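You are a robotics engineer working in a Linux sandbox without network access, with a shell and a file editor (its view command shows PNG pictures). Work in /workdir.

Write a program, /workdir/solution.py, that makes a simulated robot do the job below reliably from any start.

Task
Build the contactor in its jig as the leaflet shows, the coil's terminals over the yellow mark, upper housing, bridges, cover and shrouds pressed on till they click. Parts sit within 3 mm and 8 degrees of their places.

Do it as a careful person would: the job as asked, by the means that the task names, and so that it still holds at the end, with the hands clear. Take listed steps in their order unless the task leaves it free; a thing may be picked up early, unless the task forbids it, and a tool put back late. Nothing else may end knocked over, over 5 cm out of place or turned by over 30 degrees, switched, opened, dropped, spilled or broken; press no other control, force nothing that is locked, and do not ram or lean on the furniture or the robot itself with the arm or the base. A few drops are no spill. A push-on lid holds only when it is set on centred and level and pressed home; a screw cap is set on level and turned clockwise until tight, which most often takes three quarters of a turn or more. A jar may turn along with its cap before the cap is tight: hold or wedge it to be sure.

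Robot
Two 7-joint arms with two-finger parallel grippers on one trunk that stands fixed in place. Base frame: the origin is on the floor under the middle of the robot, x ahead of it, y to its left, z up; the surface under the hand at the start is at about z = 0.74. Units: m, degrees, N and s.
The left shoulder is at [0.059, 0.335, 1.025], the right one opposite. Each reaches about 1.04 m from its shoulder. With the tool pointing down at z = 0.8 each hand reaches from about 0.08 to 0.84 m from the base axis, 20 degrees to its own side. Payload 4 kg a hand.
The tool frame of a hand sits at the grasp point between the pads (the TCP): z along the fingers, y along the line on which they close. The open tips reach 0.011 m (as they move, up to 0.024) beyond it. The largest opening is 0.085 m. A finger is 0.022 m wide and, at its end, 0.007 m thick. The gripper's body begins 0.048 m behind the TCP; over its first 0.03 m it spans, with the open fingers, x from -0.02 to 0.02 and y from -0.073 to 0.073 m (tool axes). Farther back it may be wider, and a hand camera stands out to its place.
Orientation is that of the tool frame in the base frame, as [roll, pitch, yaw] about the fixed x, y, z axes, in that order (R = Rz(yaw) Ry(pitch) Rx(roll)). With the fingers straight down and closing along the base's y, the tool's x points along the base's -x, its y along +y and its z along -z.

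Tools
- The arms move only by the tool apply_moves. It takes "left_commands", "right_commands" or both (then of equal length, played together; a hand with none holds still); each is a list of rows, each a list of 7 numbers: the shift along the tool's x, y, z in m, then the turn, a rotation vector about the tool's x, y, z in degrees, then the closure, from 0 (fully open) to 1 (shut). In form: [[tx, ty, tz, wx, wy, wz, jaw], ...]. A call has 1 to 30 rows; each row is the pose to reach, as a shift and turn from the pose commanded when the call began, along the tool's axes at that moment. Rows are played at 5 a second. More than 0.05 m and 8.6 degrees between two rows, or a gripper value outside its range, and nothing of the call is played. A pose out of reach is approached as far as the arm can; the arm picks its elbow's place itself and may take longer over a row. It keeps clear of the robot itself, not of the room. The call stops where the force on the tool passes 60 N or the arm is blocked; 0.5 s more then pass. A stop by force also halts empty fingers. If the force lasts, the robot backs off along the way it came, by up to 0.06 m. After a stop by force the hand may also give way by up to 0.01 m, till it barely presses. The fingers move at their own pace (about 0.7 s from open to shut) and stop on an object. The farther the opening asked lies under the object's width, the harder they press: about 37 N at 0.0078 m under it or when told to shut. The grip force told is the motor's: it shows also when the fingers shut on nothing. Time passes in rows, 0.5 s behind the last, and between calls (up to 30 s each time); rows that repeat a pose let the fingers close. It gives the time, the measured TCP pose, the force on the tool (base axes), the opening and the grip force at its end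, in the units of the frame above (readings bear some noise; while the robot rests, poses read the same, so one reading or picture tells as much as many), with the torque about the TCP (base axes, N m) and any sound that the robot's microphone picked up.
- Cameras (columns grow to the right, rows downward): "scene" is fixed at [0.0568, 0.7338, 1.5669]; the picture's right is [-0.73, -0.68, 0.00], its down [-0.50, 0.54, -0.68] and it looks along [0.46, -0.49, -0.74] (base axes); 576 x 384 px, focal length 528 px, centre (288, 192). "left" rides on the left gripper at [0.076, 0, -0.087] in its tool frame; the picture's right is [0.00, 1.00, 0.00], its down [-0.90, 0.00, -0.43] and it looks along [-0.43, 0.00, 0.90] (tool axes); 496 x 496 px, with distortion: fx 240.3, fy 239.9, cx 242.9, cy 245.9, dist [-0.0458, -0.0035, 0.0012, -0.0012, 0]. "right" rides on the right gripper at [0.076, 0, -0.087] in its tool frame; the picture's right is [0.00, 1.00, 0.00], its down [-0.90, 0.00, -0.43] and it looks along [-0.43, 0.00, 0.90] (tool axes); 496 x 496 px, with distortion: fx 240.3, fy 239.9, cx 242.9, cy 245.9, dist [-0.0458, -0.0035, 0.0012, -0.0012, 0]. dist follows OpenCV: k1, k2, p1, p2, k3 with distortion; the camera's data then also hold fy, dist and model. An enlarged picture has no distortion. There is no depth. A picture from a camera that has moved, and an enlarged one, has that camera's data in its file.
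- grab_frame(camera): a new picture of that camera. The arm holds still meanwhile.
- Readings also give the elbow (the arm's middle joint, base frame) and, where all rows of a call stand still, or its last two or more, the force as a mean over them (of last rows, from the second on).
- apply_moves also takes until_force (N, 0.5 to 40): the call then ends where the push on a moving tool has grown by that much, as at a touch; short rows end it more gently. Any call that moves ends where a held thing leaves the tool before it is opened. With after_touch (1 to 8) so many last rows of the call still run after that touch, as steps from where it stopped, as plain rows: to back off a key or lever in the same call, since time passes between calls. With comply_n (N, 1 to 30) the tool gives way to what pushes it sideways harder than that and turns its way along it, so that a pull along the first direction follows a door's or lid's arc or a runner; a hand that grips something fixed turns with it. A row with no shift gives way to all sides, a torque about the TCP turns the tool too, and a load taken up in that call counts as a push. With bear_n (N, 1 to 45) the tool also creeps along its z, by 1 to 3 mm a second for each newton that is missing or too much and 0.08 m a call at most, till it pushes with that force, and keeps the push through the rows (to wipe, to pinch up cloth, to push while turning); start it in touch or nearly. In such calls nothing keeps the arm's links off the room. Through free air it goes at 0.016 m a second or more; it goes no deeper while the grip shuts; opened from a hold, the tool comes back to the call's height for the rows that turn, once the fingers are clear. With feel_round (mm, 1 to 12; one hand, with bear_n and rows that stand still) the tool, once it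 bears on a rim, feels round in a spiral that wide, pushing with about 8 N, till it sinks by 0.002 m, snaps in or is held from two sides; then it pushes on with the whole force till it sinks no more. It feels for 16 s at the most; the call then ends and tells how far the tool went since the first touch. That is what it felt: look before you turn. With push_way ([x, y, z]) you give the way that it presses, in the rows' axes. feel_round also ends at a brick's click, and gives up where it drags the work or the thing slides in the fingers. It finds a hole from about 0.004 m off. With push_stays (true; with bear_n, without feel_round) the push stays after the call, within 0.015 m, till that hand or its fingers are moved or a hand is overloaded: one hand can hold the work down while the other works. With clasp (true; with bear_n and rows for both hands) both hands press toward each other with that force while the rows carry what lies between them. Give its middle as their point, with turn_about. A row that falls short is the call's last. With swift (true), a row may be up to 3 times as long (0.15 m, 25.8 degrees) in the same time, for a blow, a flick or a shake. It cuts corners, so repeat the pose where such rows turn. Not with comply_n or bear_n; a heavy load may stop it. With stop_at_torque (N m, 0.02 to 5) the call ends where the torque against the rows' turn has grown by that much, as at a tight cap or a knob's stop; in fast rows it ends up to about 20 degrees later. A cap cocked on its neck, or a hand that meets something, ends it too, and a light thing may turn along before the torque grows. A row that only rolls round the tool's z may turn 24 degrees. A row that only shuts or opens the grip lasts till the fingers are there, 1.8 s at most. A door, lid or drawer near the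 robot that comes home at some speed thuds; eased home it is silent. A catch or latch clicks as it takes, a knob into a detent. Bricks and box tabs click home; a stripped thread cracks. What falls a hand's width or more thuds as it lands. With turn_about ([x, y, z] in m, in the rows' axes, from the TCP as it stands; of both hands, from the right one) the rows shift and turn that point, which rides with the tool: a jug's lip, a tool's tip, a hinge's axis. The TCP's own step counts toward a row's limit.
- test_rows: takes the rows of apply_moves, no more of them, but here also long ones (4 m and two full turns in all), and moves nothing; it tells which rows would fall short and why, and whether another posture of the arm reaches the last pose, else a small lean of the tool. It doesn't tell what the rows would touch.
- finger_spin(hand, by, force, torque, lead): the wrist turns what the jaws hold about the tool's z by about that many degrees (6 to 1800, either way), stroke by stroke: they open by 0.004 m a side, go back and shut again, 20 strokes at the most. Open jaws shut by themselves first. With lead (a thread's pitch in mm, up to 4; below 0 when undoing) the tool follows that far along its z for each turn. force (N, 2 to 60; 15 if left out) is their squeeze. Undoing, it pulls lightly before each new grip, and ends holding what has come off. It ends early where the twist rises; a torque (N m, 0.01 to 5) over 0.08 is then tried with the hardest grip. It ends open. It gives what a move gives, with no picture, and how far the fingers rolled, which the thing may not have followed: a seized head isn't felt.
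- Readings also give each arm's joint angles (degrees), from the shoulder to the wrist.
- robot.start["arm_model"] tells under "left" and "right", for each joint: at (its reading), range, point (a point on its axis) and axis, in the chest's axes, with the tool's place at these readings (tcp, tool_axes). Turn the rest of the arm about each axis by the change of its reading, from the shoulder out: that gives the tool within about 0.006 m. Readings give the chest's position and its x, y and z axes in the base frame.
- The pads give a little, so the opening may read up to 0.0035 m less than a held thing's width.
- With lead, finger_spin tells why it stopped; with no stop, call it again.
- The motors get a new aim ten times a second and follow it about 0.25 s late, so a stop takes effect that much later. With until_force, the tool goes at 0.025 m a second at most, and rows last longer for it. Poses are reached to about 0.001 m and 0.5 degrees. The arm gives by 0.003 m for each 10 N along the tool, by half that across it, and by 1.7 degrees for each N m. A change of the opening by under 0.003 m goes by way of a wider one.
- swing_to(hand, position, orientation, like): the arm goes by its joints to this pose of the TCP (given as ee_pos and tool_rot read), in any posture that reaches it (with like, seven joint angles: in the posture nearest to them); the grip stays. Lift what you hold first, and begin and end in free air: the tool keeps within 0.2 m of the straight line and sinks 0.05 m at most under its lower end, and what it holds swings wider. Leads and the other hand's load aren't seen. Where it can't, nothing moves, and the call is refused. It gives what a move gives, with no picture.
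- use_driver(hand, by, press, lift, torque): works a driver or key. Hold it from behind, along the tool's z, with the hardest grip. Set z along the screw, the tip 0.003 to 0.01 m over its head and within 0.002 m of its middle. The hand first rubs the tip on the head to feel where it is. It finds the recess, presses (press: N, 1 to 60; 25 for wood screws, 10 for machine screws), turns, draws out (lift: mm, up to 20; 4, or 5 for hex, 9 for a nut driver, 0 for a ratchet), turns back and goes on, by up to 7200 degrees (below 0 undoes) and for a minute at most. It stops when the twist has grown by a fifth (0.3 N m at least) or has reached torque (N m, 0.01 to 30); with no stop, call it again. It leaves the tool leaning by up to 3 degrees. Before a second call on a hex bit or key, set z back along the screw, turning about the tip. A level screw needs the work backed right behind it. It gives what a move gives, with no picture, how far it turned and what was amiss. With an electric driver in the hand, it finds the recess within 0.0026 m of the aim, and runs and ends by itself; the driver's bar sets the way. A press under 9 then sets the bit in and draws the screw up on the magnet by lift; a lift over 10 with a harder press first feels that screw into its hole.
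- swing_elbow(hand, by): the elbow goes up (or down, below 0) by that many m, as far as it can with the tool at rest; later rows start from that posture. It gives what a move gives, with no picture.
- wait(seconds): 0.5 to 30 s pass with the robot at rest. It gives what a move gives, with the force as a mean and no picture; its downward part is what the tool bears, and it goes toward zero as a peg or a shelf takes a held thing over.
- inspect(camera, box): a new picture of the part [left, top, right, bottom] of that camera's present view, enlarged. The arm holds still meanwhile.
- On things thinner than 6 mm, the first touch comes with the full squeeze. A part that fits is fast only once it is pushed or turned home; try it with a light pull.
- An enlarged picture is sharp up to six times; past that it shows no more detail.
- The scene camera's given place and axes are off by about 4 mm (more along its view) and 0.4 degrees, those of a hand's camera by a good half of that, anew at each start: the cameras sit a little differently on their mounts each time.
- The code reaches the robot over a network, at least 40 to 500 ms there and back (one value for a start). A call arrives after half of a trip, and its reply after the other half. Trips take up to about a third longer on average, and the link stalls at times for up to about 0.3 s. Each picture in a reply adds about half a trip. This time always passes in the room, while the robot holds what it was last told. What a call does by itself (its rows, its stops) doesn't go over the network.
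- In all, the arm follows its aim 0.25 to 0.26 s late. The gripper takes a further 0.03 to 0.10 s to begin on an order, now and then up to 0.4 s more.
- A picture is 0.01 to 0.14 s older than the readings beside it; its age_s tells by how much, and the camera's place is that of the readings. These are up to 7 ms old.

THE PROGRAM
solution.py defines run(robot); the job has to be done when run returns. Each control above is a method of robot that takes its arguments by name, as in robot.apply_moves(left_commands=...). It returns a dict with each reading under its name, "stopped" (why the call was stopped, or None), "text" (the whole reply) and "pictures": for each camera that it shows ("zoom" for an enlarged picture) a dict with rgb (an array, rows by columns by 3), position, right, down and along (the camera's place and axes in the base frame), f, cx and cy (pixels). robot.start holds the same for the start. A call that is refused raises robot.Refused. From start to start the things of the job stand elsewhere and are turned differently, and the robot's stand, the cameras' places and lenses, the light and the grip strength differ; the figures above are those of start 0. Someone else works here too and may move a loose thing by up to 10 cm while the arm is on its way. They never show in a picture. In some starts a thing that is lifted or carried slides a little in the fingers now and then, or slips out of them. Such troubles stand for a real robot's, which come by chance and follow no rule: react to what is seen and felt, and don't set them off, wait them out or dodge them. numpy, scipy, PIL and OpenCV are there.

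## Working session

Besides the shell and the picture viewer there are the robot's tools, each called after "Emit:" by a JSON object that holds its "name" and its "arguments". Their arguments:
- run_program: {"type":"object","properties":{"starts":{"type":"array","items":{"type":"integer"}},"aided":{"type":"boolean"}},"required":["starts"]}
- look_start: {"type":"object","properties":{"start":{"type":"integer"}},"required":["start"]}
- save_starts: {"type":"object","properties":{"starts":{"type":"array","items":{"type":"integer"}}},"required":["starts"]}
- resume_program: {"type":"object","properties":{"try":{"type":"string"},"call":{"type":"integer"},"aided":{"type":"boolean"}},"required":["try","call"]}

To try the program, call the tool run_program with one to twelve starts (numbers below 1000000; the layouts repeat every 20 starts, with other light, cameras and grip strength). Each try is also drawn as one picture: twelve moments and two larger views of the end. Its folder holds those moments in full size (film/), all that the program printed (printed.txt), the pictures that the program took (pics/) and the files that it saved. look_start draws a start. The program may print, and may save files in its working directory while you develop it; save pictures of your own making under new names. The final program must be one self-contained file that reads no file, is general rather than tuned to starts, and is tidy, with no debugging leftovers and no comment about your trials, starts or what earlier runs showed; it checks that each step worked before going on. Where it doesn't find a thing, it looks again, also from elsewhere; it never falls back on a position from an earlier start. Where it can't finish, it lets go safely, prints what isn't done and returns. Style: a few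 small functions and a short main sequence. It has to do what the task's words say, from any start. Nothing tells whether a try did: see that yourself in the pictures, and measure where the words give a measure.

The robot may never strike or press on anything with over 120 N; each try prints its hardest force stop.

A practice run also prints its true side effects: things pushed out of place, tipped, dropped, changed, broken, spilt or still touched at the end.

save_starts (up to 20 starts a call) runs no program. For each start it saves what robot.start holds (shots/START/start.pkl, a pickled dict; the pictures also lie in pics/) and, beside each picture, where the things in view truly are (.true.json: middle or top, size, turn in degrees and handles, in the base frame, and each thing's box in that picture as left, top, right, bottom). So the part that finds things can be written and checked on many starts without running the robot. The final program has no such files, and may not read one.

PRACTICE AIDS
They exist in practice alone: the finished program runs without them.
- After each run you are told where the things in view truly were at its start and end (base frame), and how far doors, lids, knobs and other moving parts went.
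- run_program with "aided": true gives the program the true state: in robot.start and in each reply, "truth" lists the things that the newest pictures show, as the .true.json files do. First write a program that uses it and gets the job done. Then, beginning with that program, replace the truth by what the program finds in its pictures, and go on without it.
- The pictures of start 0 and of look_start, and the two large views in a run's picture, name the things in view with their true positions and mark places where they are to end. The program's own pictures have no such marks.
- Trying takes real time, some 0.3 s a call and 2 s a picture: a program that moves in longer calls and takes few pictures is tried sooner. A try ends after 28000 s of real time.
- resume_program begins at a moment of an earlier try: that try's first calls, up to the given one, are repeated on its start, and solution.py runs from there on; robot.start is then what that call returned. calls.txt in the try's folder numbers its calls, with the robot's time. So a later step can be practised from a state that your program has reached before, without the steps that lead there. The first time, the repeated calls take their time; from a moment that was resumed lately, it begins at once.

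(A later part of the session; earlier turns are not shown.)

Emit:
{"name": "run_program", "arguments": {"starts": [0,3,8,11,2,13,14], "aided": true}}

```text
start 0: the program ran to its end; ended at 968 s after 621 calls; force stops 0; side effects: none; picture: runs/027_start0/film.png
truly, at the start (base frame, m): magnet core middle [0.689, 0.266, 0.763], turned 168.0 degrees; blue bobbin middle [0.406, 0.173, 0.756], turned -59.0 degrees; return spring middle [0.572, 0.586, 0.746], turned -179.0 degrees; red armature middle [0.365, 0.346, 0.766], turned -141.0 degrees; fixed contact middle [0.497, 0.182, 0.747], turned 140.0 degrees; fixed contact middle [0.388, -0.222, 0.747], turned -161.0 degrees; fixed contact middle [0.516, -0.324, 0.747], turned 144.0 degrees; fixed contact middle [0.697, 0.051, 0.747], turned 41.0 degrees; fixed contact middle [0.652, -0.216, 0.755], turned -167.0 degrees; fixed contact middle [0.432, 0.005, 0.755], turned 98.0 degrees; upper housing middle [0.574, 0.275, 0.768], turned 141.0 degrees; contact bridge middle [0.569, -0.228, 0.755], turned -36.0 degrees; contact bridge middle [0.46, 0.108, 0.747], turned 12.0 degrees; contact bridge middle [0.536, -0.007, 0.751], turned 144.0 degrees; arc cover middle [0.622, 0.518, 0.757], turned 9.0 degrees; terminal shroud middle [0.628, -0.02, 0.755], turned -26.0 degrees
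truly, at the end (base frame, m): magnet core middle [0.591, 0.126, 0.77], turned 90.0 degrees; blue bobbin middle [0.589, 0.125, 0.781], turned -90.0 degrees; return spring middle [0.59, 0.125, 0.801], turned 88.0 degrees; red armature middle [0.591, 0.125, 0.815], turned 90.0 degrees; fixed contact middle [0.573, 0.099, 0.834], turned -90.0 degrees; fixed contact middle [0.591, 0.099, 0.834], turned -91.0 degrees; fixed contact middle [0.591, 0.152, 0.834], turned 90.0 degrees; fixed contact middle [0.574, 0.152, 0.834], turned 90.0 degrees; fixed contact middle [0.608, 0.153, 0.834], turned 90.0 degrees; fixed contact middle [0.608, 0.098, 0.834], turned -90.0 degrees; upper housing middle [0.59, 0.125, 0.817], turned 90.0 degrees; contact bridge middle [0.608, 0.125, 0.84], turned -91.0 degrees; contact bridge middle [0.591, 0.125, 0.84], turned 89.0 degrees; contact bridge middle [0.574, 0.125, 0.84], turned 90.0 degrees; arc cover middle [0.59, 0.125, 0.843], turned -90.0 degrees; terminal shroud middle [0.59, 0.09, 0.838], turned 90.0 degrees
step 7 #92 Trying again: the left hand was stopped (stopped in row 23 (left hand): the held thing left the tool; the commanded pose is now the measured one)
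step 10 #123 Trying again: the contact has slid in the fingers
step 17 #172 The contactor is built.

start 3: the program ran to its end; ended at 1133 s after 640 calls; force stops 0; side effects: none; picture: runs/027_start3/film.png
truly, at the start (base frame, m): magnet core middle [0.685, -0.063, 0.755], turned 6.0 degrees; blue bobbin middle [0.489, 0.266, 0.764], turned 95.0 degrees; return spring middle [0.471, 0.018, 0.746], turned -81.0 degrees; red armature middle [0.517, 0.098, 0.774], turned -88.0 degrees; fixed contact middle [0.553, -0.189, 0.747], turned -106.0 degrees; fixed contact middle [0.651, -0.54, 0.747], turned -74.0 degrees; fixed contact middle [0.671, -0.222, 0.755], turned -5.0 degrees; fixed contact middle [0.662, -0.431, 0.755], turned -165.0 degrees; fixed contact middle [0.639, -0.365, 0.755], turned -176.0 degrees; fixed contact middle [0.505, -0.539, 0.747], turned -170.0 degrees; upper housing middle [0.628, 0.128, 0.768], turned -67.0 degrees; contact bridge middle [0.531, -0.372, 0.755], turned -14.0 degrees; contact bridge middle [0.374, -0.341, 0.747], turned 11.0 degrees; contact bridge middle [0.684, -0.138, 0.747], turned 12.0 degrees; arc cover middle [0.612, 0.231, 0.759], turned -13.0 degrees; terminal shroud middle [0.439, -0.126, 0.751], turned -59.0 degrees
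truly, at the end (base frame, m): magnet core middle [0.591, -0.075, 0.77], turned 90.0 degrees; blue bobbin middle [0.589, -0.075, 0.781], turned -89.0 degrees; return spring middle [0.59, -0.075, 0.801], turned -117.0 degrees; red armature middle [0.591, -0.074, 0.815], turned -89.0 degrees; fixed contact middle [0.574, -0.102, 0.834], turned -89.0 degrees; fixed contact middle [0.591, -0.102, 0.834], turned -89.0 degrees; fixed contact middle [0.573, -0.048, 0.834], turned 90.0 degrees; fixed contact middle [0.606, -0.047, 0.834], turned 90.0 degrees; fixed contact middle [0.607, -0.101, 0.834], turned -89.0 degrees; fixed contact middle [0.59, -0.048, 0.834], turned 90.0 degrees; upper housing middle [0.59, -0.075, 0.817], turned -89.0 degrees; contact bridge middle [0.574, -0.074, 0.84], turned -90.0 degrees; contact bridge middle [0.608, -0.074, 0.84], turned 90.0 degrees; contact bridge middle [0.591, -0.074, 0.84], turned 91.0 degrees; arc cover middle [0.59, -0.075, 0.843], turned -90.0 degrees; terminal shroud middle [0.59, -0.11, 0.838], turned -89.0 degrees
step 0 #41 Trying again: the core has slid in the fingers
step 6 #87 Trying again: the right hand was stopped (stopped in row 10 (right hand): the held thing left the tool; the commanded pose is now the measured one)
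step 6 #93 Trying again: the contact has slid in the fingers
step 8 #113 Trying again: the contact has slipped out
step 17 #197 The contactor is built.

start 8: the program ran to its end; ended at 1026 s after 549 calls; force stops 0; side effects: none; picture: runs/027_start8/film.png
truly, at the start (base frame, m): magnet core middle [0.575, 0.302, 0.763], turned -102.0 degrees; blue bobbin middle [0.546, 0.189, 0.756], turned 159.0 degrees; return spring middle [0.442, 0.156, 0.746], turned -121.0 degrees; red armature middle [0.598, 0.409, 0.774], turned -178.0 degrees; fixed contact middle [0.456, -0.271, 0.746], turned 94.0 degrees; fixed contact middle [0.704, -0.046, 0.747], turned 135.0 degrees; fixed contact middle [0.792, -0.151, 0.747], turned 100.0 degrees; fixed contact middle [0.638, -0.159, 0.755], turned -11.0 degrees; fixed contact middle [0.43, -0.171, 0.747], turned -51.0 degrees; fixed contact middle [0.439, -0.044, 0.747], turned -104.0 degrees; upper housing middle [0.766, 0.44, 0.767], turned 48.0 degrees; contact bridge middle [0.71, -0.096, 0.755], turned 170.0 degrees; contact bridge middle [0.494, 0.089, 0.747], turned 109.0 degrees; contact bridge middle [0.648, -0.383, 0.747], turned 20.0 degrees; arc cover middle [0.505, 0.398, 0.759], turned -33.0 degrees; terminal shroud middle [0.632, 0.198, 0.751], turned 62.0 degrees
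truly, at the end (base frame, m): magnet core middle [0.641, 0.075, 0.77], turned 91.0 degrees; blue bobbin middle [0.639, 0.075, 0.781], turned -90.0 degrees; return spring middle [0.641, 0.075, 0.801], turned -26.0 degrees; red armature middle [0.641, 0.076, 0.815], turned 90.0 degrees; fixed contact middle [0.641, 0.102, 0.834], turned 90.0 degrees; fixed contact middle [0.624, 0.048, 0.834], turned -90.0 degrees; fixed contact middle [0.657, 0.102, 0.834], turned 90.0 degrees; fixed contact middle [0.657, 0.048, 0.834], turned -90.0 degrees; fixed contact middle [0.641, 0.048, 0.834], turned -88.0 degrees; fixed contact middle [0.624, 0.103, 0.834], turned 90.0 degrees; upper housing middle [0.64, 0.075, 0.817], turned -90.0 degrees; contact bridge middle [0.624, 0.075, 0.84], turned 90.0 degrees; contact bridge middle [0.641, 0.076, 0.84], turned 90.0 degrees; contact bridge middle [0.658, 0.076, 0.84], turned 89.0 degrees; arc cover middle [0.64, 0.075, 0.843], turned -90.0 degrees; terminal shroud middle [0.64, 0.04, 0.838], turned 90.0 degrees
step 4 #67 Trying again: the housing is no longer where it was
step 16 #163 Trying again: the shroud is no longer where it was
step 17 #171 The contactor is built.

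start 11: the program ran to its end; ended at 825 s after 564 calls; force stops 0; side effects: none; picture: runs/027_start11/film.png
truly, at the start (base frame, m): magnet core middle [0.504, -0.072, 0.755], turned -54.0 degrees; blue bobbin middle [0.438, 0.347, 0.756], turned -168.0 degrees; return spring middle [0.507, 0.176, 0.754], turned -61.0 degrees; red armature middle [0.517, 0.102, 0.77], turned 126.0 degrees; fixed contact middle [0.828, -0.288, 0.747], turned 104.0 degrees; fixed contact middle [0.725, -0.174, 0.755], turned -72.0 degrees; fixed contact middle [0.557, -0.102, 0.747], turned 106.0 degrees; fixed contact middle [0.687, -0.36, 0.755], turned -22.0 degrees; fixed contact middle [0.624, -0.143, 0.747], turned -98.0 degrees; fixed contact middle [0.615, -0.305, 0.755], turned -134.0 degrees; upper housing middle [0.612, 0.376, 0.766], turned -27.0 degrees; contact bridge middle [0.603, 0.113, 0.753], turned 66.0 degrees; contact bridge middle [0.454, 0.017, 0.747], turned 26.0 degrees; contact bridge middle [0.418, -0.28, 0.747], turned 43.0 degrees; arc cover middle [0.848, 0.241, 0.751], turned 68.0 degrees; terminal shroud middle [0.548, -0.206, 0.759], turned -147.0 degrees
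truly, at the end (base frame, m): magnet core middle [0.64, -0.026, 0.77], turned 90.0 degrees; blue bobbin middle [0.638, -0.026, 0.781], turned -90.0 degrees; return spring middle [0.64, -0.025, 0.801], turned -149.0 degrees; red armature middle [0.64, -0.026, 0.815], turned 90.0 degrees; fixed contact middle [0.64, -0.052, 0.834], turned -89.0 degrees; fixed contact middle [0.657, -0.052, 0.834], turned -90.0 degrees; fixed contact middle [0.623, -0.053, 0.834], turned -90.0 degrees; fixed contact middle [0.64, 0.002, 0.834], turned 91.0 degrees; fixed contact middle [0.623, 0.001, 0.834], turned 91.0 degrees; fixed contact middle [0.656, 0.002, 0.834], turned 90.0 degrees; upper housing middle [0.64, -0.025, 0.817], turned -90.0 degrees; contact bridge middle [0.64, -0.026, 0.84], turned 90.0 degrees; contact bridge middle [0.623, -0.026, 0.84], turned 90.0 degrees; contact bridge middle [0.657, -0.026, 0.84], turned 90.0 degrees; arc cover middle [0.64, -0.025, 0.843], turned 90.0 degrees; terminal shroud middle [0.64, -0.061, 0.838], turned -90.0 degrees
step 17 #160 The contactor is built.

start 2: the program ran to its end; ended at 917 s after 641 calls; force stops 0; side effects: none; picture: runs/027_start2/film.png
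truly, at the start (base frame, m): magnet core middle [0.399, 0.102, 0.755], turned 126.0 degrees; blue bobbin middle [0.644, 0.477, 0.756], turned -101.0 degrees; return spring middle [0.48, 0.319, 0.754], turned 61.0 degrees; red armature middle [0.377, 0.302, 0.774], turned 126.0 degrees; fixed contact middle [0.558, 0.198, 0.755], turned 112.0 degrees; fixed contact middle [0.41, -0.025, 0.747], turned -13.0 degrees; fixed contact middle [0.555, -0.271, 0.755], turned 129.0 degrees; fixed contact middle [0.632, -0.221, 0.755], turned -72.0 degrees; fixed contact middle [0.63, 0.076, 0.747], turned 59.0 degrees; fixed contact middle [0.69, -0.263, 0.747], turned 71.0 degrees; upper housing middle [0.634, 0.369, 0.767], turned -94.0 degrees; contact bridge middle [0.359, -0.022, 0.747], turned 118.0 degrees; contact bridge middle [0.412, -0.252, 0.755], turned 123.0 degrees; contact bridge middle [0.429, -0.316, 0.751], turned -42.0 degrees; arc cover middle [0.427, 0.484, 0.755], turned 151.0 degrees; terminal shroud middle [0.534, -0.115, 0.759], turned -32.0 degrees
truly, at the end (base frame, m): magnet core middle [0.54, 0.076, 0.77], turned 90.0 degrees; blue bobbin middle [0.539, 0.076, 0.781], turned -89.0 degrees; return spring middle [0.54, 0.076, 0.801], turned -26.0 degrees; red armature middle [0.54, 0.075, 0.815], turned 90.0 degrees; fixed contact middle [0.525, 0.102, 0.833], turned 90.0 degrees; fixed contact middle [0.558, 0.048, 0.833], turned -90.0 degrees; fixed contact middle [0.541, 0.049, 0.833], turned -90.0 degrees; fixed contact middle [0.558, 0.103, 0.833], turned 90.0 degrees; fixed contact middle [0.524, 0.049, 0.833], turned -90.0 degrees; fixed contact middle [0.541, 0.102, 0.833], turned 89.0 degrees; upper housing middle [0.541, 0.075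, 0.816], turned -90.0 degrees; contact bridge middle [0.54, 0.075, 0.84], turned 90.0 degrees; contact bridge middle [0.523, 0.075, 0.84], turned 89.0 degrees; contact bridge middle [0.557, 0.075, 0.84], turned 90.0 degrees; arc cover middle [0.541, 0.075, 0.843], turned 90.0 degrees; terminal shroud middle [0.541, 0.04, 0.838], turned 90.0 degrees
step 9 #103 Trying again: the contact is no longer where it was
step 13 #140 Trying again: the bridge has slid in the fingers
step 17 #172 The contactor is built.

start 13: the program ran to its end; ended at 957 s after 510 calls; force stops 0; side effects: none; picture: runs/027_start13/film.png
truly, at the start (base frame, m): magnet core middle [0.459, 0.088, 0.755], turned -96.0 degrees; blue bobbin middle [0.414, 0.174, 0.756], turned -54.0 degrees; return spring middle [0.348, 0.502, 0.746], turned -33.0 degrees; red armature middle [0.526, 0.537, 0.774], turned 27.0 degrees; fixed contact middle [0.688, -0.155, 0.747], turned -158.0 degrees; fixed contact middle [0.625, -0.211, 0.755], turned 167.0 degrees; fixed contact middle [0.378, 0.084, 0.747], turned -29.0 degrees; fixed contact middle [0.344, 0.018, 0.747], turned 131.0 degrees; fixed contact middle [0.456, -0.06, 0.755], turned -58.0 degrees; fixed contact middle [0.412, -0.251, 0.755], turned -42.0 degrees; upper housing middle [0.507, 0.355, 0.768], turned 22.0 degrees; contact bridge middle [0.454, -0.318, 0.747], turned -170.0 degrees; contact bridge middle [0.344, -0.083, 0.747], turned 33.0 degrees; contact bridge middle [0.555, -0.227, 0.755], turned -91.0 degrees; arc cover middle [0.634, 0.508, 0.759], turned -21.0 degrees; terminal shroud middle [0.645, -0.059, 0.755], turned 143.0 degrees
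truly, at the end (base frame, m): magnet core middle [0.541, 0.126, 0.77], turned -90.0 degrees; blue bobbin middle [0.54, 0.126, 0.781], turned -90.0 degrees; return spring middle [0.541, 0.126, 0.801], turned -63.0 degrees; red armature middle [0.54, 0.125, 0.815], turned -91.0 degrees; fixed contact middle [0.558, 0.152, 0.834], turned 90.0 degrees; fixed contact middle [0.541, 0.098, 0.834], turned -91.0 degrees; fixed contact middle [0.523, 0.098, 0.834], turned -90.0 degrees; fixed contact middle [0.557, 0.097, 0.834], turned -90.0 degrees; fixed contact middle [0.523, 0.152, 0.834], turned 90.0 degrees; fixed contact middle [0.541, 0.152, 0.834], turned 90.0 degrees; upper housing middle [0.54, 0.125, 0.817], turned -90.0 degrees; contact bridge middle [0.54, 0.125, 0.84], turned 90.0 degrees; contact bridge middle [0.523, 0.125, 0.84], turned -91.0 degrees; arc cover middle [0.54, 0.125, 0.843], turned -90.0 degrees; terminal shroud middle [0.54, 0.089, 0.838], turned -90.0 degrees; terminal shroud middle [0.54, 0.16, 0.838], turned 90.0 degrees
step 17 #155 The contactor is built.

start 14: the program ran to its end; ended at 1253 s after 662 calls; force stops 0; side effects: none; picture: runs/027_start14/film.png
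truly, at the start (base frame, m): magnet core middle [0.496, 0.352, 0.763], turned -60.0 degrees; blue bobbin middle [0.472, 0.215, 0.764], turned -24.0 degrees; return spring middle [0.368, 0.408, 0.75], turned -125.0 degrees; red armature middle [0.619, 0.428, 0.766], turned 159.0 degrees; fixed contact middle [0.419, -0.03, 0.747], turned -60.0 degrees; fixed contact middle [0.553, -0.449, 0.747], turned 17.0 degrees; fixed contact middle [0.437, -0.111, 0.751], turned 68.0 degrees; fixed contact middle [0.663, -0.08, 0.747], turned -2.0 degrees; fixed contact middle [0.345, 0.002, 0.747], turned 64.0 degrees; fixed contact middle [0.508, -0.379, 0.747], turned -179.0 degrees; upper housing middle [0.361, 0.148, 0.765], turned 2.0 degrees; contact bridge middle [0.429, 0.07, 0.747], turned 25.0 degrees; contact bridge middle [0.638, -0.25, 0.755], turned 141.0 degrees; contact bridge middle [0.398, 0.014, 0.747], turned 170.0 degrees; arc cover middle [0.366, 0.33, 0.758], turned -103.0 degrees; terminal shroud middle [0.406, -0.412, 0.751], turned 7.0 degrees
truly, at the end (base frame, m): magnet core middle [0.541, 0.025, 0.77], turned -90.0 degrees; blue bobbin middle [0.539, 0.025, 0.781], turned -90.0 degrees; return spring middle [0.54, 0.026, 0.801], turned 38.0 degrees; red armature middle [0.54, 0.025, 0.815], turned 90.0 degrees; fixed contact middle [0.524, -0.001, 0.834], turned -90.0 degrees; fixed contact middle [0.541, 0.053, 0.834], turned 90.0 degrees; fixed contact middle [0.557, 0.052, 0.834], turned 90.0 degrees; fixed contact middle [0.523, 0.052, 0.834], turned 89.0 degrees; fixed contact middle [0.558, -0.002, 0.834], turned -90.0 degrees; fixed contact middle [0.54, -0.002, 0.834], turned -90.0 degrees; upper housing middle [0.54, 0.025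, 0.817], turned -90.0 degrees; contact bridge middle [0.54, 0.025, 0.84], turned 89.0 degrees; contact bridge middle [0.557, 0.025, 0.84], turned 89.0 degrees; contact bridge middle [0.523, 0.025, 0.84], turned -90.0 degrees; arc cover middle [0.54, 0.025, 0.843], turned -90.0 degrees; terminal shroud middle [0.54, 0.061, 0.838], turned 90.0 degrees
step 4 #68 Trying again: the housing is no longer where it was
step 12 #139 Trying again: the bridge has slid in the fingers
step 17 #176 The contactor is built.
```

```bash
cd /workdir; ls runs | tail -8; grep -c "untangle " runs/027*/notes.txt; grep -h "!\|FELL\|pressed" runs/027*/notes.txt | grep -v snap | cut -c1-170; tail -qn1 runs/027*/notes.txt; cp -r src src_v4
```

```text
026_start0
027_start0
027_start11
027_start13
027_start14
027_start2
027_start3
027_start8
runs/027_start0/notes.txt:0
runs/027_start11/notes.txt:0
runs/027_start13/notes.txt:0
runs/027_start14/notes.txt:0
runs/027_start2/notes.txt:0
runs/027_start3/notes.txt:0
runs/027_start8/notes.txt:1
#92 ! 449.30 None stopped in row 23 (left hand): the held thing left the tool; the commanded pose is now the
#92 FELL SHORT [ 1.1  0.4  0.1 -0.2 -0.7 -1.1] [ 37.6  72.1  27.3  43.1 -50.9 101.  -34.9] (690.97 95.16 44.88 74.07) [475.6 -72.8 796.4] clock: 449.3 left_ee_pos: [0.474
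#172 pressed <cover 1.00 (539.7 75.3 844.1) yaw -89.9 tilt 0.0> [-0.1  0.1 14.5  0.2  0.   0.1]
#172 pressed <shroud 1.00 (540.0 39.9 837.7) yaw -90.1 tilt 0.0> [ 0.1 -0.9  7.   0.   0.1 -0.3]
#172 pressed <shroud 1.00 (539.8 110.6 837.7) yaw -89.9 tilt 0.0> [ 0.1 -1.3  7.1  0.   0.4 -0.2]
#87 ! 469.20 None stopped in row 10 (right hand): the held thing left the tool; the commanded pose is now th
#87 FELL SHORT [  14.4 -116.5   11.3    0.     0.2  -52.5] [18.3 47.4 -0.1 63.4 -0.2 69.1 19.5] (613.66 65.77 60.46 60.08) [572.6 -36.9 877.6] clock: 469.2 left_ee_pos: [
#113 ! 636.90 None stopped in row 1 (right hand): the held thing left the tool; the commanded pose is now the
#172 real 1511.66 cpu 150.32 MB 732
#160 real 1303.02 cpu 131.95 MB 633
#155 real 1438.75 cpu 125.85 MB 627
#176 real 1854.62 cpu 154.32 MB 731
#172 real 1468.89 cpu 146.86 MB 731
#197 real 1708.08 cpu 184.95 MB 970
#171 real 1515.36 cpu 154.14 MB 729
```

View /workdir/runs/027_start14/film.png

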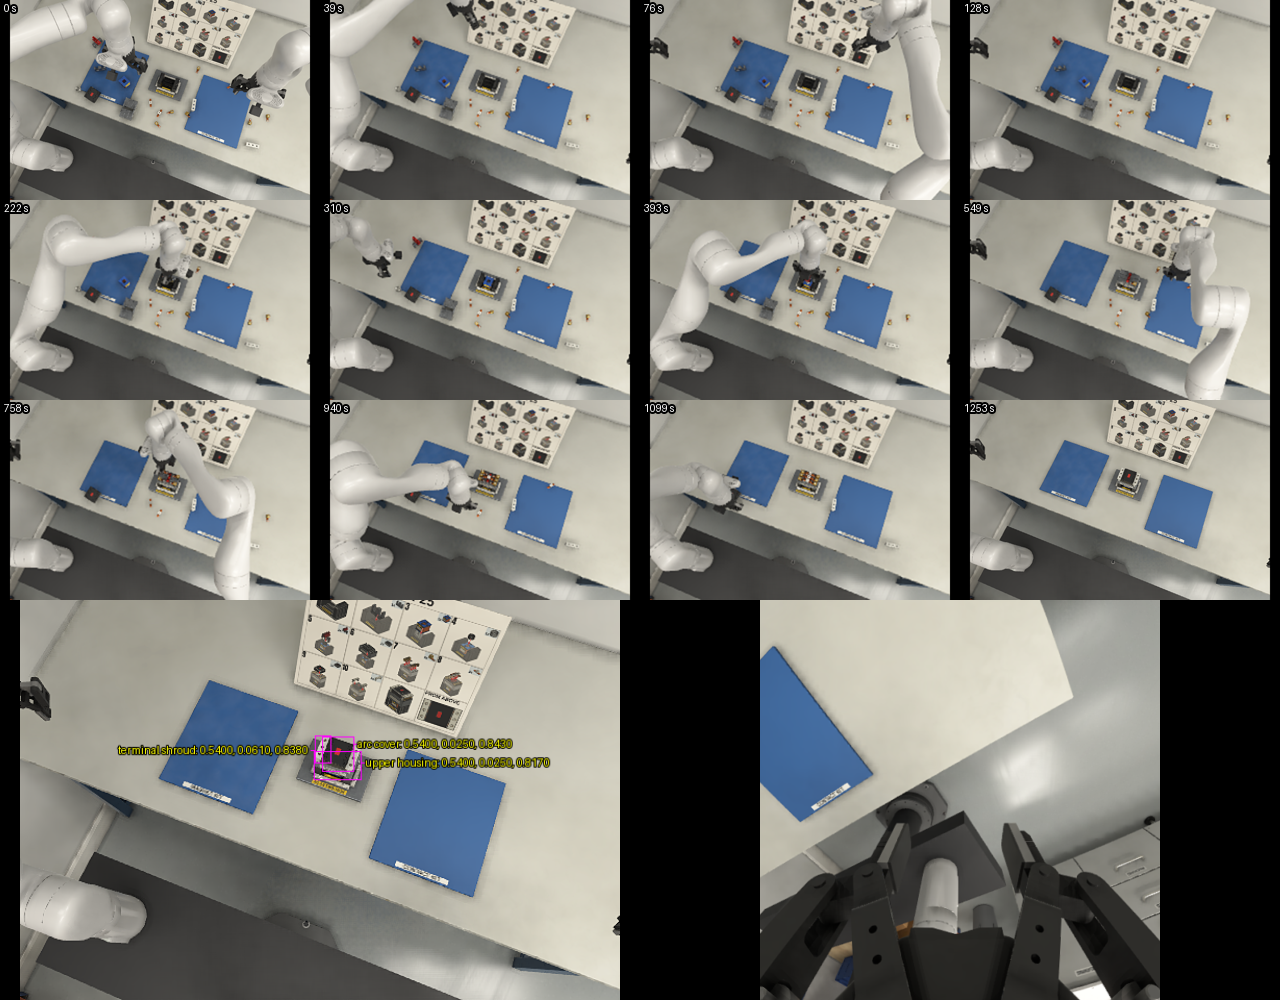

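```bash
cd /workdir; cat src/c_vision.py; sed -n 1,60p src/b_shapes.py; sed -n 135,180p src/b_shapes.py
```

```text
# ------------------------------------------------------------------ vision

BINS = 12
MARGIN = 40
CLOSE = (3, 2.2, 1.6, 1.2, 0.9, 0.7, 0.6)
FREE = np.diag([0.3, 0.3, 0.3, 0.05, 0.05, 0.05])


class View:
    """An enlarged picture of a hand's camera."""

    def __init__(self, hand, picture):
        self.hand, self.tool, self.rgb = hand, hand.pose, picture["rgb"]
        self.f, self.centre = picture["f"], np.array([picture["cx"], picture["cy"]])
        self.size = np.array(self.rgb.shape[1::-1])

    @property
    def camera(self):
        return self.tool @ self.hand.mount

    def pixels(self, points):
        """Where points given in the camera's axes show."""
        return self.centre + self.f * points[..., :2] / np.maximum(points[..., 2:], 1)

    def off_middle(self, points):
        """How far from the picture's middle points show; 1 at its rim."""
        return abs(2 * self.pixels(carry(inv(self.camera), points)) / self.size - 1).max(-1)

    def screened(self, points, screens):
        """Which points lie behind the screens, given as (boxes, pose)."""
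        behind = np.zeros(len(points), bool)
        for boxes, pose in screens:
            local = carry(inv(pose), np.vstack([points[~behind], self.camera[:3, 3]]))
            behind[~behind] = hidden(local[:-1], local[-1], boxes)
        return behind

    @lru_cache(16)
    def blurred(self, sigma):
        return cv2.GaussianBlur(np.sqrt(self.rgb / np.float32(255) + 0.01), (0, 0), sigma)

    def colours(self):
        """A mask for each of the COLOURS."""
        red, green, blue = np.moveaxis(np.log((cv2.blur(self.rgb, (3, 3)) + 8.0) / (self.hand.white + 8)), 2, 0)
        tone = np.dstack([np.degrees(np.arctan2(green - blue, red - green)), np.hypot(green - blue, red - green), green])
        return [cv2.inRange(tone, span[::2], span[1::2]) / np.float32(255) for span in COLOURS.values()]

    @lru_cache(48)
    def cues(self, cell):
        """Coarse maps, so many pixels to a cell, of edges in BINS directions and of colours."""
        sigma = max(0.7, cell / 4)
        gx, gy = (cv2.Scharr(self.blurred(sigma), -1, *way, scale=sigma / 32) for way in ((1, 0), (0, 1)))
        power, cos, sin = (part.sum(2) for part in (gx * gx + gy * gy, gy * gy - gx * gx, -2 * gx * gy))
        ways = [np.maximum(cos * np.cos(a) + sin * np.sin(a), 0) ** 2 / (power + 0.014 ** 2) ** 2
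                for a in np.linspace(0, 2 * np.pi, BINS, endpoint=False, dtype=np.float32)]
        maps = np.array([cv2.resize(m, None, fx=1 / cell, fy=1 / cell, interpolation=cv2.INTER_AREA)
                         for m in ways + self.colours()])
        maps[:BINS] -= maps[:BINS].mean(0)
        maps = np.array([cv2.GaussianBlur(cv2.dilate(m, np.ones((3, 3))), (0, 0), 0.8) for m in maps])
        maps[BINS:] = 2 * maps[BINS:] - 2
        return np.pad(np.int8(maps * 60), [(0, 0)] + 2 * [(2 * MARGIN,) * 2])

    def rate(self, shape, poses, shifts, grain):
        """How well the shape matches at each pose, moved by each shift, to within about the grain."""
        to_camera = inv(self.camera)
        local = to_camera @ poses
        middle = carry(local[0], [shape.middle])
        cell = max(2, round(grain * self.f / middle[0, 2]))
        maps = self.cues(cell)
        sight = ((inv(local)[:, :3, 3] - shape.middle) @ SIGHTS.T).argmax(1)
        edges, faces = (sample[sight] for sample in shape.samples)
        at = self.pixels(carry(local, np.hstack([shape.edges[edges], shape.faces[faces]])))
        way = self.pixels(carry(local, shape.edges[edges] + shape.along[edges])) - at[:, :edges.shape[1]]
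        layer = np.hstack([np.rint(np.arctan2(way[..., 1], way[..., 0]) * BINS / np.pi) % BINS, BINS + shape.paint[faces]])
        at = np.clip((at + 0.5) // cell + 2 * MARGIN, MARGIN, np.array(maps.shape[:0:-1]) - MARGIN - 1)
        moved = np.rint((self.pixels(middle + shifts @ to_camera[:3, :3].T) - self.pixels(middle)) / cell)
        index = (layer * maps[0].size + at @ [1, maps.shape[2]]).astype(int)
        offset = (np.clip(moved, -MARGIN, MARGIN) @ [1, maps.shape[2]]).astype(int)
        return np.array([maps.take(row[:, None] + offset).sum(0, np.int16) for row in index]) / (60 * edges.shape[1])

    def edge_near(self, at, normal, reach):
        """Offset along each normal of the best edge within reach (in pixels), and its strength from 0 to 1."""
        sigma = max(0.8, round(reach / 4) / 2)
        steps, pitch = np.linspace(-reach, reach, 25, retstep=True)
        lines = at[:, None] + steps[:, None] * normal[:, None]
        aside = 2.5 * sigma * normal[:, None, ::-1] * [1, -1]
        profile = sum(cv2.remap(self.blurred(sigma), np.float32(lines + k * aside), None, cv2.INTER_LINEAR,
                                borderMode=cv2.BORDER_REPLICATE) for k in (-1, 0, 1))
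        slope = norm(profile[:, 2:] - profile[:, :-2], axis=2) * sigma / (6 * pitch)
        before, here, after = slope[:, :-2], slope[:, 1:-1], slope[:, 2:]
        peak = here * ((here > before) & (here >= after))
        offset = steps[2:-2] + pitch * np.clip((before - after) / (2 * (before - 2 * here + after) - 1e-9), -0.5, 0.5)
        best = np.arange(len(at)), (peak / (peak + 0.03) * np.exp(-1.5 * (steps[2:-2] / reach) ** 2)).argmax(1)
        return offset[best], peak[best] ** 2 / (peak[best] ** 2 + 0.012 ** 2)

    def terms(self, shape, pose, reach, screens=()):
        """Rows for each edge point that shows: its miss, its weight, and how it follows the shape and the camera."""
        local = inv(self.camera) @ pose
        points, along = carry(local, shape.edges), shape.along @ local[:3, :3].T
        at, plane = self.pixels(points), np.cross(unit(points), along)
        shown = (norm(plane, axis=1) > 0.3) & (at > 3).all(1) & (at < self.size - 4).all(1)
        shown[shown] = ~self.screened(carry(pose, shape.edges[shown]), [(shape.boxes, pose), *screens])
        if shown.sum() < 5:
            return np.zeros((0, 14))
        points, at, plane = points[shown], at[shown], unit(plane[shown])
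        offset, weight = self.edge_near(at, unit(plane[:, :2]), reach * self.f / points[:, 2].mean())
        miss = offset * norm(plane[:, :2], axis=1) * points[:, 2] / self.f
        push = plane @ local[:3, :3]
        return np.c_[miss, weight, push, np.radians(np.cross(shape.edges[shown] - shape.middle, push)),
                     -plane, np.radians(np.cross(plane, points))]


def solve(terms, reach, stiffness):
    """The step that best removes the misses, caring little for those that do not agree."""
    miss, slopes, step = terms[:, 0], terms[:, 2:2 + len(stiffness)], np.zeros(len(stiffness))
    for _ in range(5):
        weighted = slopes.T * terms[:, 1] / (1 + ((miss - slopes @ step) / (0.3 * reach)) ** 2)
        step = np.linalg.solve(weighted @ slopes + stiffness, weighted @ miss)
    return step


def nudged(shape, pose, step):
    """The pose after a step about the shape's middle."""
    return pose @ frame(*shape.middle) @ twist(step) @ frame(*-shape.middle)


def refine(views, shape, pose, reaches=CLOSE, screens=(), stiffness=FREE):
    """The pose near by that fits the pictures best, and the share of the shape's edges that are then found."""
    for reach in reaches:
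        terms = np.vstack([view.terms(shape, pose, reach, screens) for view in views])
        pose = nudged(shape, pose, solve(terms, reach, stiffness))
    return pose, terms[:, 1] @ np.exp(-(2 * terms[:, 0] / reach) ** 2) / (len(terms) + 5)


def confined(way):
    """A stiffness that allows no shift along a direction, and no turn but about it."""
    across = np.outer(way, way)
    return FREE + 1e6 * np.block([[across, 0 * across], [0 * across, np.eye(3) - across]])


@cache
def attitudes(shape, tilt, grain, tipped=False):
    """Poses of the shape with its lowest point at the origin: upright or, if tipped, on any face; tilted up to so much."""
    step = min(24, np.degrees(3.5 * grain / shape.radius))
    poses = [frame(yaw=yaw) for yaw in np.arange(0, 360 / shape.turns, step / 1.5)]
    faces = shape.ups if tipped else UP[None]
    for up in [*faces[faces[:, 2] < 1], *sphere(step)[1:]]:
        if angle(faces, up).min() <= tilt + 0.1 and bearing(up) % 360 < 360 / shape.turns:
            poses += [frame(yaw=yaw) @ raised(up) for yaw in np.arange(0, 360, step)]
    poses = np.array(poses)
    poses[:, :2, 3] = -carry(poses, [shape.middle])[:, 0, :2]
    poses[:, 2, 3] = -carry(poses, shape.corners)[..., 2].min(1)
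    return poses


def best_poses(views, shape, poses, shifts, grain, count=1):
    """The shifted poses that match the pictures best, as (score, pose), no two turned alike."""
    scores = sum(view.rate(shape, poses, shifts, grain) for view in views) / len(views)
    tops, found = scores.max(1), []
    for _ in range(count):
        k = tops.argmax()
        found.append((tops[k], shifted(poses[k], shifts[scores[k].argmax()])))
        tops[np.einsum("nij,ij->n", poses[:, :3, :3], poses[k, :3, :3]) > 2.7] = -1
    return found


def judged(views, name, pose, reaches=CLOSE, screens=(), stiffness=FREE):
    """The thing that fits the pictures near a pose, scored by its edges and colours."""
    shape = SHAPES[name]
    pose, share = refine(views, shape, pose, reaches, screens, stiffness)
    match = np.mean([view.rate(shape, pose[None], np.zeros((1, 3)), reaches[-1]) for view in views])
    return Thing(name, pose, (share + match) / 2)


def ranked(things):
    return sorted(things, key=lambda thing: -thing.score)


def scan_large(views, name, turns, places, grain):
    """Likely poses of something that spans several pictures, given its turns and places 25 mm apart."""
    shifts = lattice((-10, 10, -10, 10, 0, 0), grain)
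    found = []
    for place in places:
        near = sorted(views, key=lambda view: view.off_middle([place]))[:4]
        (score, pose), = best_poses(near, SHAPES[name], frame(*place) @ turns, shifts, grain)
        found.append(Thing(name, pose, score))
    return ranked(found)


def scan(tiles, name, places, tilt, tipped, count, screens=()):
    """Likely poses of a part in pictures from high up, given places 40 mm apart."""
    def search(place, views, turns, heights, count):
        shifts = lattice((-19.5, 19.5, -19.5, 19.5, *heights), (2.8, 2.8, 8))
        return best_poses(views, shape, frame(*place) @ turns, shifts, 1.4, count)

    shape, cells = SHAPES[name], []
    upright, tilted = attitudes(shape, 0, 1.6, tipped), attitudes(shape, tilt, 1.6, tipped)
    aside = np.array([tile.off_middle(places) + tile.screened(places, screens) for tile in tiles]).T
    for place, off in zip(places, aside):
        views = [tiles[k] for k in np.argsort(off)[:2] if off[k] < max(0.9, off.min() + 0.01)]
        if off.min() < 1:
            cells.append((search(place, views[:1], upright, (4, 4), 1)[0][0], place, views))
    return ranked(judged(views, name, pose, CLOSE[:5]) for _, place, views in sorted(cells, key=lambda cell: -cell[0])[:count]
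                  for _, pose in search(place, views, tilted, (0, 8), 3))


def laid_flat(shape, pose, floor):
    """The pose turned onto its nearest face and set on a floor."""
    up = pose[2, :3]
    level = nudged(shape, pose, [0, 0, 0, *turning(shape.ups[(shape.ups @ up).argmax()], up)])
    return shifted(level, UP * (floor - carry(level, shape.corners)[:, 2].min()))


def polished(views, thing, ways, stiffness=FREE):
    """The best of the fits that begin a step aside, since close edges are easily taken for each other."""
    return ranked([thing] + [judged(views, thing.name, shifted(thing.pose, way), CLOSE[3:], stiffness=stiffness)
                             for way in ways])[0]


def sharpened(views, thing):
    """The best fit within 3 mm and 8 degrees, found by trying all."""
    turns = np.array([nudged(thing.shape, thing.pose, [0, 0, 0, *turn]) for turn in lattice((-8, 8, -8, 8, -2, 2), 2)])
    (_, pose), = best_poses(views, thing.shape, turns, lattice((-3, 3) * 3, 1), 0.6)
    return ranked([thing, judged(views, thing.name, pose, CLOSE[3:])])[0]


def right_way_round(views, bobbin):
    """The bobbin as it is or turned half round, whichever has its terminals where the pictures show yellow."""
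    def yellow(pose):
        points = carry(pose, lattice((-12, 12, -27, -18, 27, 27), 1))
        masks = [view.colours()[list(COLOURS).index("yellow")] for view in views]
        return sum(cv2.remap(mask, np.float32([view.pixels(carry(inv(view.camera), points))]), None, cv2.INTER_LINEAR).sum()
                   for view, mask in zip(views, masks))

    note("yellow", yellow(bobbin.pose), yellow(bobbin.pose @ frame(yaw=180)))
    return judged(views, "bobbin", max((bobbin.pose, bobbin.pose @ frame(yaw=180)), key=yellow), CLOSE[3:])


def floor_under(part, mats):
    """The height of the floor that a part would lie flat on; None at a mat's edge, where it may lean."""
    def on_mat(points):
        return max(mat.depth_of(points * [1, 1, 0] + (TABLE + 4) * UP).max() for mat in mats)

    pose = laid_flat(part.shape, part.pose, TABLE)
    edges = carry(pose, part.shape.edges)
    if on_mat(carry(pose, [part.shape.mass_centre])) > 2:
        return TABLE + 8
    return TABLE if on_mat(edges[edges[:, 2] < TABLE + 8]) < -1 else None


def pin_down(views, part, tilt, mats):
    """A part that is known to within about 10 mm, measured from close pictures."""
    name, shape, foot = part.name, part.shape, carry(part.pose, part.shape.corners)[:, 2].min()
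    low, high = (foot - 22, foot + 12) if foot > TABLE + 20 else (TABLE - 1, TABLE + 9 + 8 * part.tipped)
    grain = max(1.0, shape.radius / 30)
    turns = frame(*part.middle[:2], (low + high) / 2) @ attitudes(shape, tilt, grain, part.tipped)
    shifts = lattice((-11, 11, -11, 11, (low - high) / 2, (high - low) / 2), 2 * grain)
    starts = best_poses(views, shape, turns, shifts, grain, 6)
    best = ranked(judged(views, name, pose) for _, pose in starts)[0]
    if name == "bobbin":
        best = right_way_round(views, best)
    best = polished(views, sharpened(views, best), 1.5 * sphere(60))
    floor = floor_under(best, mats)
    flat = [laid_flat(shape, best.pose, height) for height in ([floor] if floor else [TABLE, TABLE + 8])]
    flat = ranked(judged(views, name, pose, stiffness=confined(pose[2, :3])) for pose in flat)[0]
    flat = polished(views, flat, lattice((-1.2, 1.2, -1.2, 1.2, 0, 0), 1.2), confined(flat.pose[2, :3]))
    note("flat", floor, flat.score, best.score)
    return flat if flat.score > best.score - (0.1 if floor else 0) else best


def loose_terms(view, shape, pose):
    """Terms for a pose that may be 10 mm off, by way of the pose that fits this view alone."""
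    (_, own), = best_poses([view], shape, pose[None], lattice((-12, 12, -12, 12, 0, 0), 1), 1.5)
    own = refine([view], shape, own, CLOSE[:5])[0]
    terms = view.terms(shape, own, 1)
    terms[:, 0] += terms[:, 2:8] @ between(pose @ frame(*shape.middle), own @ frame(*shape.middle))
    return terms


def calibrate(hand, views, jig):
    """Correct the hand camera's place from pictures of the jig, and give the jig as this hand sees it."""
    pose = laid_flat(jig.shape, jig.pose, TABLE)
    for reach in (6, 4, 2, 1.5, 1, 1, 0.7, 0.7):
        terms = [loose_terms(view, jig.shape, pose) if reach > 3 else view.terms(jig.shape, pose, reach) for view in views]
        step = solve(np.vstack(terms), reach, block_diag(confined(UP), FREE))
        pose, hand.mount = nudged(jig.shape, pose, step[:6]), hand.mount @ twist(step[6:])
    return judged(views, jig.name, pose, CLOSE[-2:], stiffness=confined(UP))


# ------------------------------------------------------------------ models

SIGHTS = sphere(14)
COLOURS = {  # hue, saturation and brightness, each from and to, as against the table
    "black": (-180, 180, 0, 0.45, -9, -0.6), "grey": (-180, 180, 0, 0.45, -9, -0.3),
    "steel": (-180, 180, 0, 0.4, -9, 9), "white": (-180, 180, 0, 0.3, -0.7, 9),
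    "blue": (-150, -95, 0.3, 9, -9, 9), "red": (-25, 22, 0.45, 9, -9, 9), "yellow": (60, 100, 0.5, 9, -9, 9),
    "copper": (20, 66, 0.25, 9, -9, 9), "brass": (50, 100, 0.25, 9, -9, 9)}


def both(box):
    """A box and its mirror images in x and y."""
    x0, x1, y0, y1, z0, z1 = box
    return sorted({(*x, *y, z0, z1) for x in ((x0, x1), (-x1, -x0)) for y in ((y0, y1), (-y1, -y0))})


def poles(box):
    """A box at each of the three poles."""
    x0, x1, y0, y1, z0, z1 = box
    return [(x0, x1, y0 + y, y1 + y, z0, z1) for y in (-17, 0, 17)]


def spaced(low, high, step):
    return np.linspace(low, high, 2 * max(1, round((high - low) / step)) + 1)[1::2]


def box_edges(box, step):
    """Points along a box's edges, each with the edge's direction."""
    for axis in np.flatnonzero(box[:, 1] > box[:, 0]):
        spans = [np.unique(span) for span in box]
        spans[axis] = spaced(*box[axis], step)
        yield from ((*point, *np.eye(3)[axis]) for point in product(*spans))


def ring_edges(x, y, z, radius, step):
    for a in spaced(0, 2 * np.pi, min(0.6, step / radius)):
        yield x + radius * np.cos(a), y + radius * np.sin(a), z, -np.sin(a), np.cos(a), 0


def box_faces(box, step):
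    """Points just outside a box's faces, each with the axis that its face looks along."""
    for axis, side in product(range(3), range(2)):
        spans = [spaced(*span, step) for span in box]
        spans[axis] = [box[axis, side] + 0.2 * side - 0.1]
        if np.delete(np.ptp(box, axis=1), axis).all():
            yield from product(*spans, [axis])


def painted(groups):
    return [(list(COLOURS).index(colour), np.reshape(box, (3, 2)).astype(float))
            for colour, boxes in groups.items() for box in boxes]


class Shape:
    """Solid boxes and flat marks by colour, and level rings (x, y, z, radius). Its foot is at z = 0.

    It looks the same so many turns round; the hull is what a hand must keep clear of.
    """

    def __init__(self, solids, marks=None, rings=(), step=1.5, turns=2, hull=None):
    "housing": Shape({"grey": both((5.8, 44, -24.3, 24.3, 0, 30.6)) + both((-44, 44, 24.3, 28, 0, 30.6))
                      + both((7.3, 44, 7, 10, 30.6, 35.8)) + both((-29.5, 29.5, 24.3, 28, 30.6, 37.2))
                      + both((-22.4, 22.4, 23.8, 25.4, 37.2, 41.2)) + both((41.4, 44, 24.3, 28, 30.6, 35.9))
                      + both((8.1, 11.3, -24.3, 24.3, 30.6, 33.4)) + both((42.7, 44, -24.3, 24.3, 30.6, 33.4))},
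                     {"steel": both((-31.2, 31.2, 28.1, 28.1, 6, 22.3))}, step=2.5),
    "contact": Shape({"brass": [(-6.8, 6.8, -5.9, 5.9, 0, 14.4)], "copper": [(6.8, 23.2, -4.3, 4.3, 0, 2.4)]},
                     {"black": [(-6.9, -6.9, -3.9, 3.9, 3.7, 10.6)]},
                     [(0, 0, 14.6, 2.6), (19.2, 0, 3.9, 3.1)], step=1, turns=1),
    "bridge": Shape({"white": both((2.6, 6, -2.6, 2.6, 0, 13.2)) + both((-6, 6, 2.6, 6, 0, 13.2)),
                     "copper": both((6, 19.5, -4.3, 4.3, 1.4, 3.6))}, step=1),
    "cover": Shape({"black": [(-26.3, 26.3, -27.8, 27.8, 0, 21.8)]},
                   {"red": [(-5.1, 5.1, -8.1, 8.1, 21.9, 21.9)],
                    "black": poles((18.2, 22, -5, 5, 21.9, 21.9)) + poles((-22, -18.2, -5, 5, 21.9, 21.9))}),
    "shroud": Shape({"white": [(-8, 8, -27.9, 27.9, 18.4, 22.7)] + both((-5, 5, 25, 27.3, 0, 18.4))},
                    rings=[(0, y, 22.8, 3.3) for y in (-17, 0, 17)]),
}


class Thing:
    """A shape at a pose."""

    def __init__(self, name, pose, score=0, tipped=False):
        self.name, self.shape, self.pose, self.score = name, SHAPES[name], pose, score
        self.tipped, self.failures = tipped, 0

    @property
    def middle(self):
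        return carry(self.pose, [self.shape.middle])[0]

    @property
    def column(self):
        """Points above and below the middle, whose height is unsure from afar."""
        return self.middle + np.outer([-18, -9, 0, 9, 18], UP)

    @property
    def tilt(self):
        return angle(self.pose[:3, 2], UP)

    def depth_of(self, points):
        """How deep points lie in the box round the thing."""
        return depth_in(carry(inv(self.pose), points), self.shape.bounds[None])

    def hull_depth_of(self, points):
        return depth_in(carry(inv(self.pose), points), self.shape.hull)
```

```bash
cd /workdir; tail -42 runs/027_start2/notes.txt | cut -c1-190; echo; grep -h "pop" runs/02[237]*/notes.txt | cut -c1-100; grep -l pop runs/02[237]*/notes.txt
```

```text
#149 down (-1 0) [-0.8 -1.7 -1.4 -0.1  0.2  0.2] [-1.  -0.4  4.3]
#151 placed 0.37 [-0.3 -0.1  0.1 -3.2 -0.1  0.5]
#151 == 14 cover 768.30
#151 host housing 0.43 [-0.2 -0.7 -0.   0.  -0.  -0.1]
#151 swung [-0.8  2.9  1.1  0.  -0.   0.3] 44.50
#153 flat None 0.40 0.64
#153 close <cover 0.63 (428.1 483.3 756.1) yaw 150.9 tilt 7.9> <cover 0.64 (427.4 483.3 754.8) yaw -29.4 tilt 6.0>
#153 plan True (left 6.69 52.60 [[ 0.   0.  10.8]] 0.00 0.00)
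#154 last look 0.78 0.15
#154 picked 52.70 52.60 [-0.6 -0.1  0.2] [0.4 0.1 0.5 0.1 0.  0. ]
#156 in hand 52.70 0.00 0.51 0.51
#156 ! 797.60 snap 
#156 down (0 0) [-0.2  1.  -1.4  0.1  0.2  0.3] [-0.9  1.7  3.4]
#158 placed 0.64 [ 0.   0.4 -1.6  2.   0.2  0.1]
#158 == 15 shroud 803.10
#158 host housing 0.45 [ 0.1  0.3 -0.  -0.  -0.  -0.2]
#160 flat 748.00 0.67 0.68
#160 close <shroud 0.79 (532.6 -114.6 760.0) yaw -32.2 tilt 7.2> <shroud 0.67 (534.1 -114.9 759.4) yaw 147.9 tilt 0.0>
#160 plan True (right 7.83 55.80 [[ 6.  0. 11.]] 0.00 0.00)
#161 last look 0.75 0.13
#161 picked 56.30 55.80 [-0.4 -0.2 -0.8] [-0.6  0.1  0.4  0.   0.3 -0.1]
#163 in hand 56.30 0.00 0.70 0.70
#163 ! 833.90 snap stopped in row 7 (right hand): the force on the tool changed by as much as was asked; the 
#163 down (0 0) [ 0.1 -0.1 -0.2 -0.   0.3  0.1] [ 0.3 -0.2 -0.1]
#165 placed 0.52 [-2.1 -0.1  0.4  0.2  6.6  0.1]
#165 == 16 shroud 839.50
#165 host housing 0.39 [-0.1 -0.1 -0.  -0.   0.   0.2]
#167 flat None 0.30 0.59
#167 close <shroud 0.71 (368.8 -165.6 756.3) yaw -14.2 tilt 11.9> <shroud 0.59 (368.6 -165.4 755.4) yaw 165.4 tilt 9.0>
#167 plan True (right 25.58 55.80 [[-5.5  0.  13.6]] 7.50 0.00)
#168 last look 0.56 0.07
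#168 picked 56.00 55.80 [-0.1  0.3  0.5] [ 0.4  0.2 -0.2  0.1  0.   0.2]
#170 in hand 56.00 0.20 0.70 0.70
#170 ! 874.90 snap, pop stopped in row 6 (right hand): the force on the tool changed by as much as was asked; the 
#170 down (0 0) [-0.8  0.4 -0.  -0.1  0.5  0.3] [-0.9  0.7  0.1]
#172 placed 0.55 [-0.5  0.7 -0.1  0.6 -1.4  0.3]
#172 swung [-0.  -0.7  0.4  0.  -0.1 -0.1] 39.30
#172 pressed <cover 1.00 (539.7 75.3 844.1) yaw -89.9 tilt 0.0> [-0.1  0.1 14.5  0.2  0.   0.1]
#172 pressed <shroud 1.00 (540.0 39.9 837.7) yaw -90.1 tilt 0.0> [ 0.1 -0.9  7.   0.   0.1 -0.3]
#172 pressed <shroud 1.00 (539.8 110.6 837.7) yaw -89.9 tilt 0.0> [ 0.1 -1.3  7.1  0.   0.4 -0.2]
The contactor is built.
#172 real 1468.89 cpu 146.86 MB 731

#185 ! 1253.00 pop stopped in row 6 (right hand): the force on the tool changed by as much as was as
#170 ! 874.90 snap, pop stopped in row 6 (right hand): the force on the tool changed by as much as w
runs/023_start9/notes.txt
runs/027_start2/notes.txt
```

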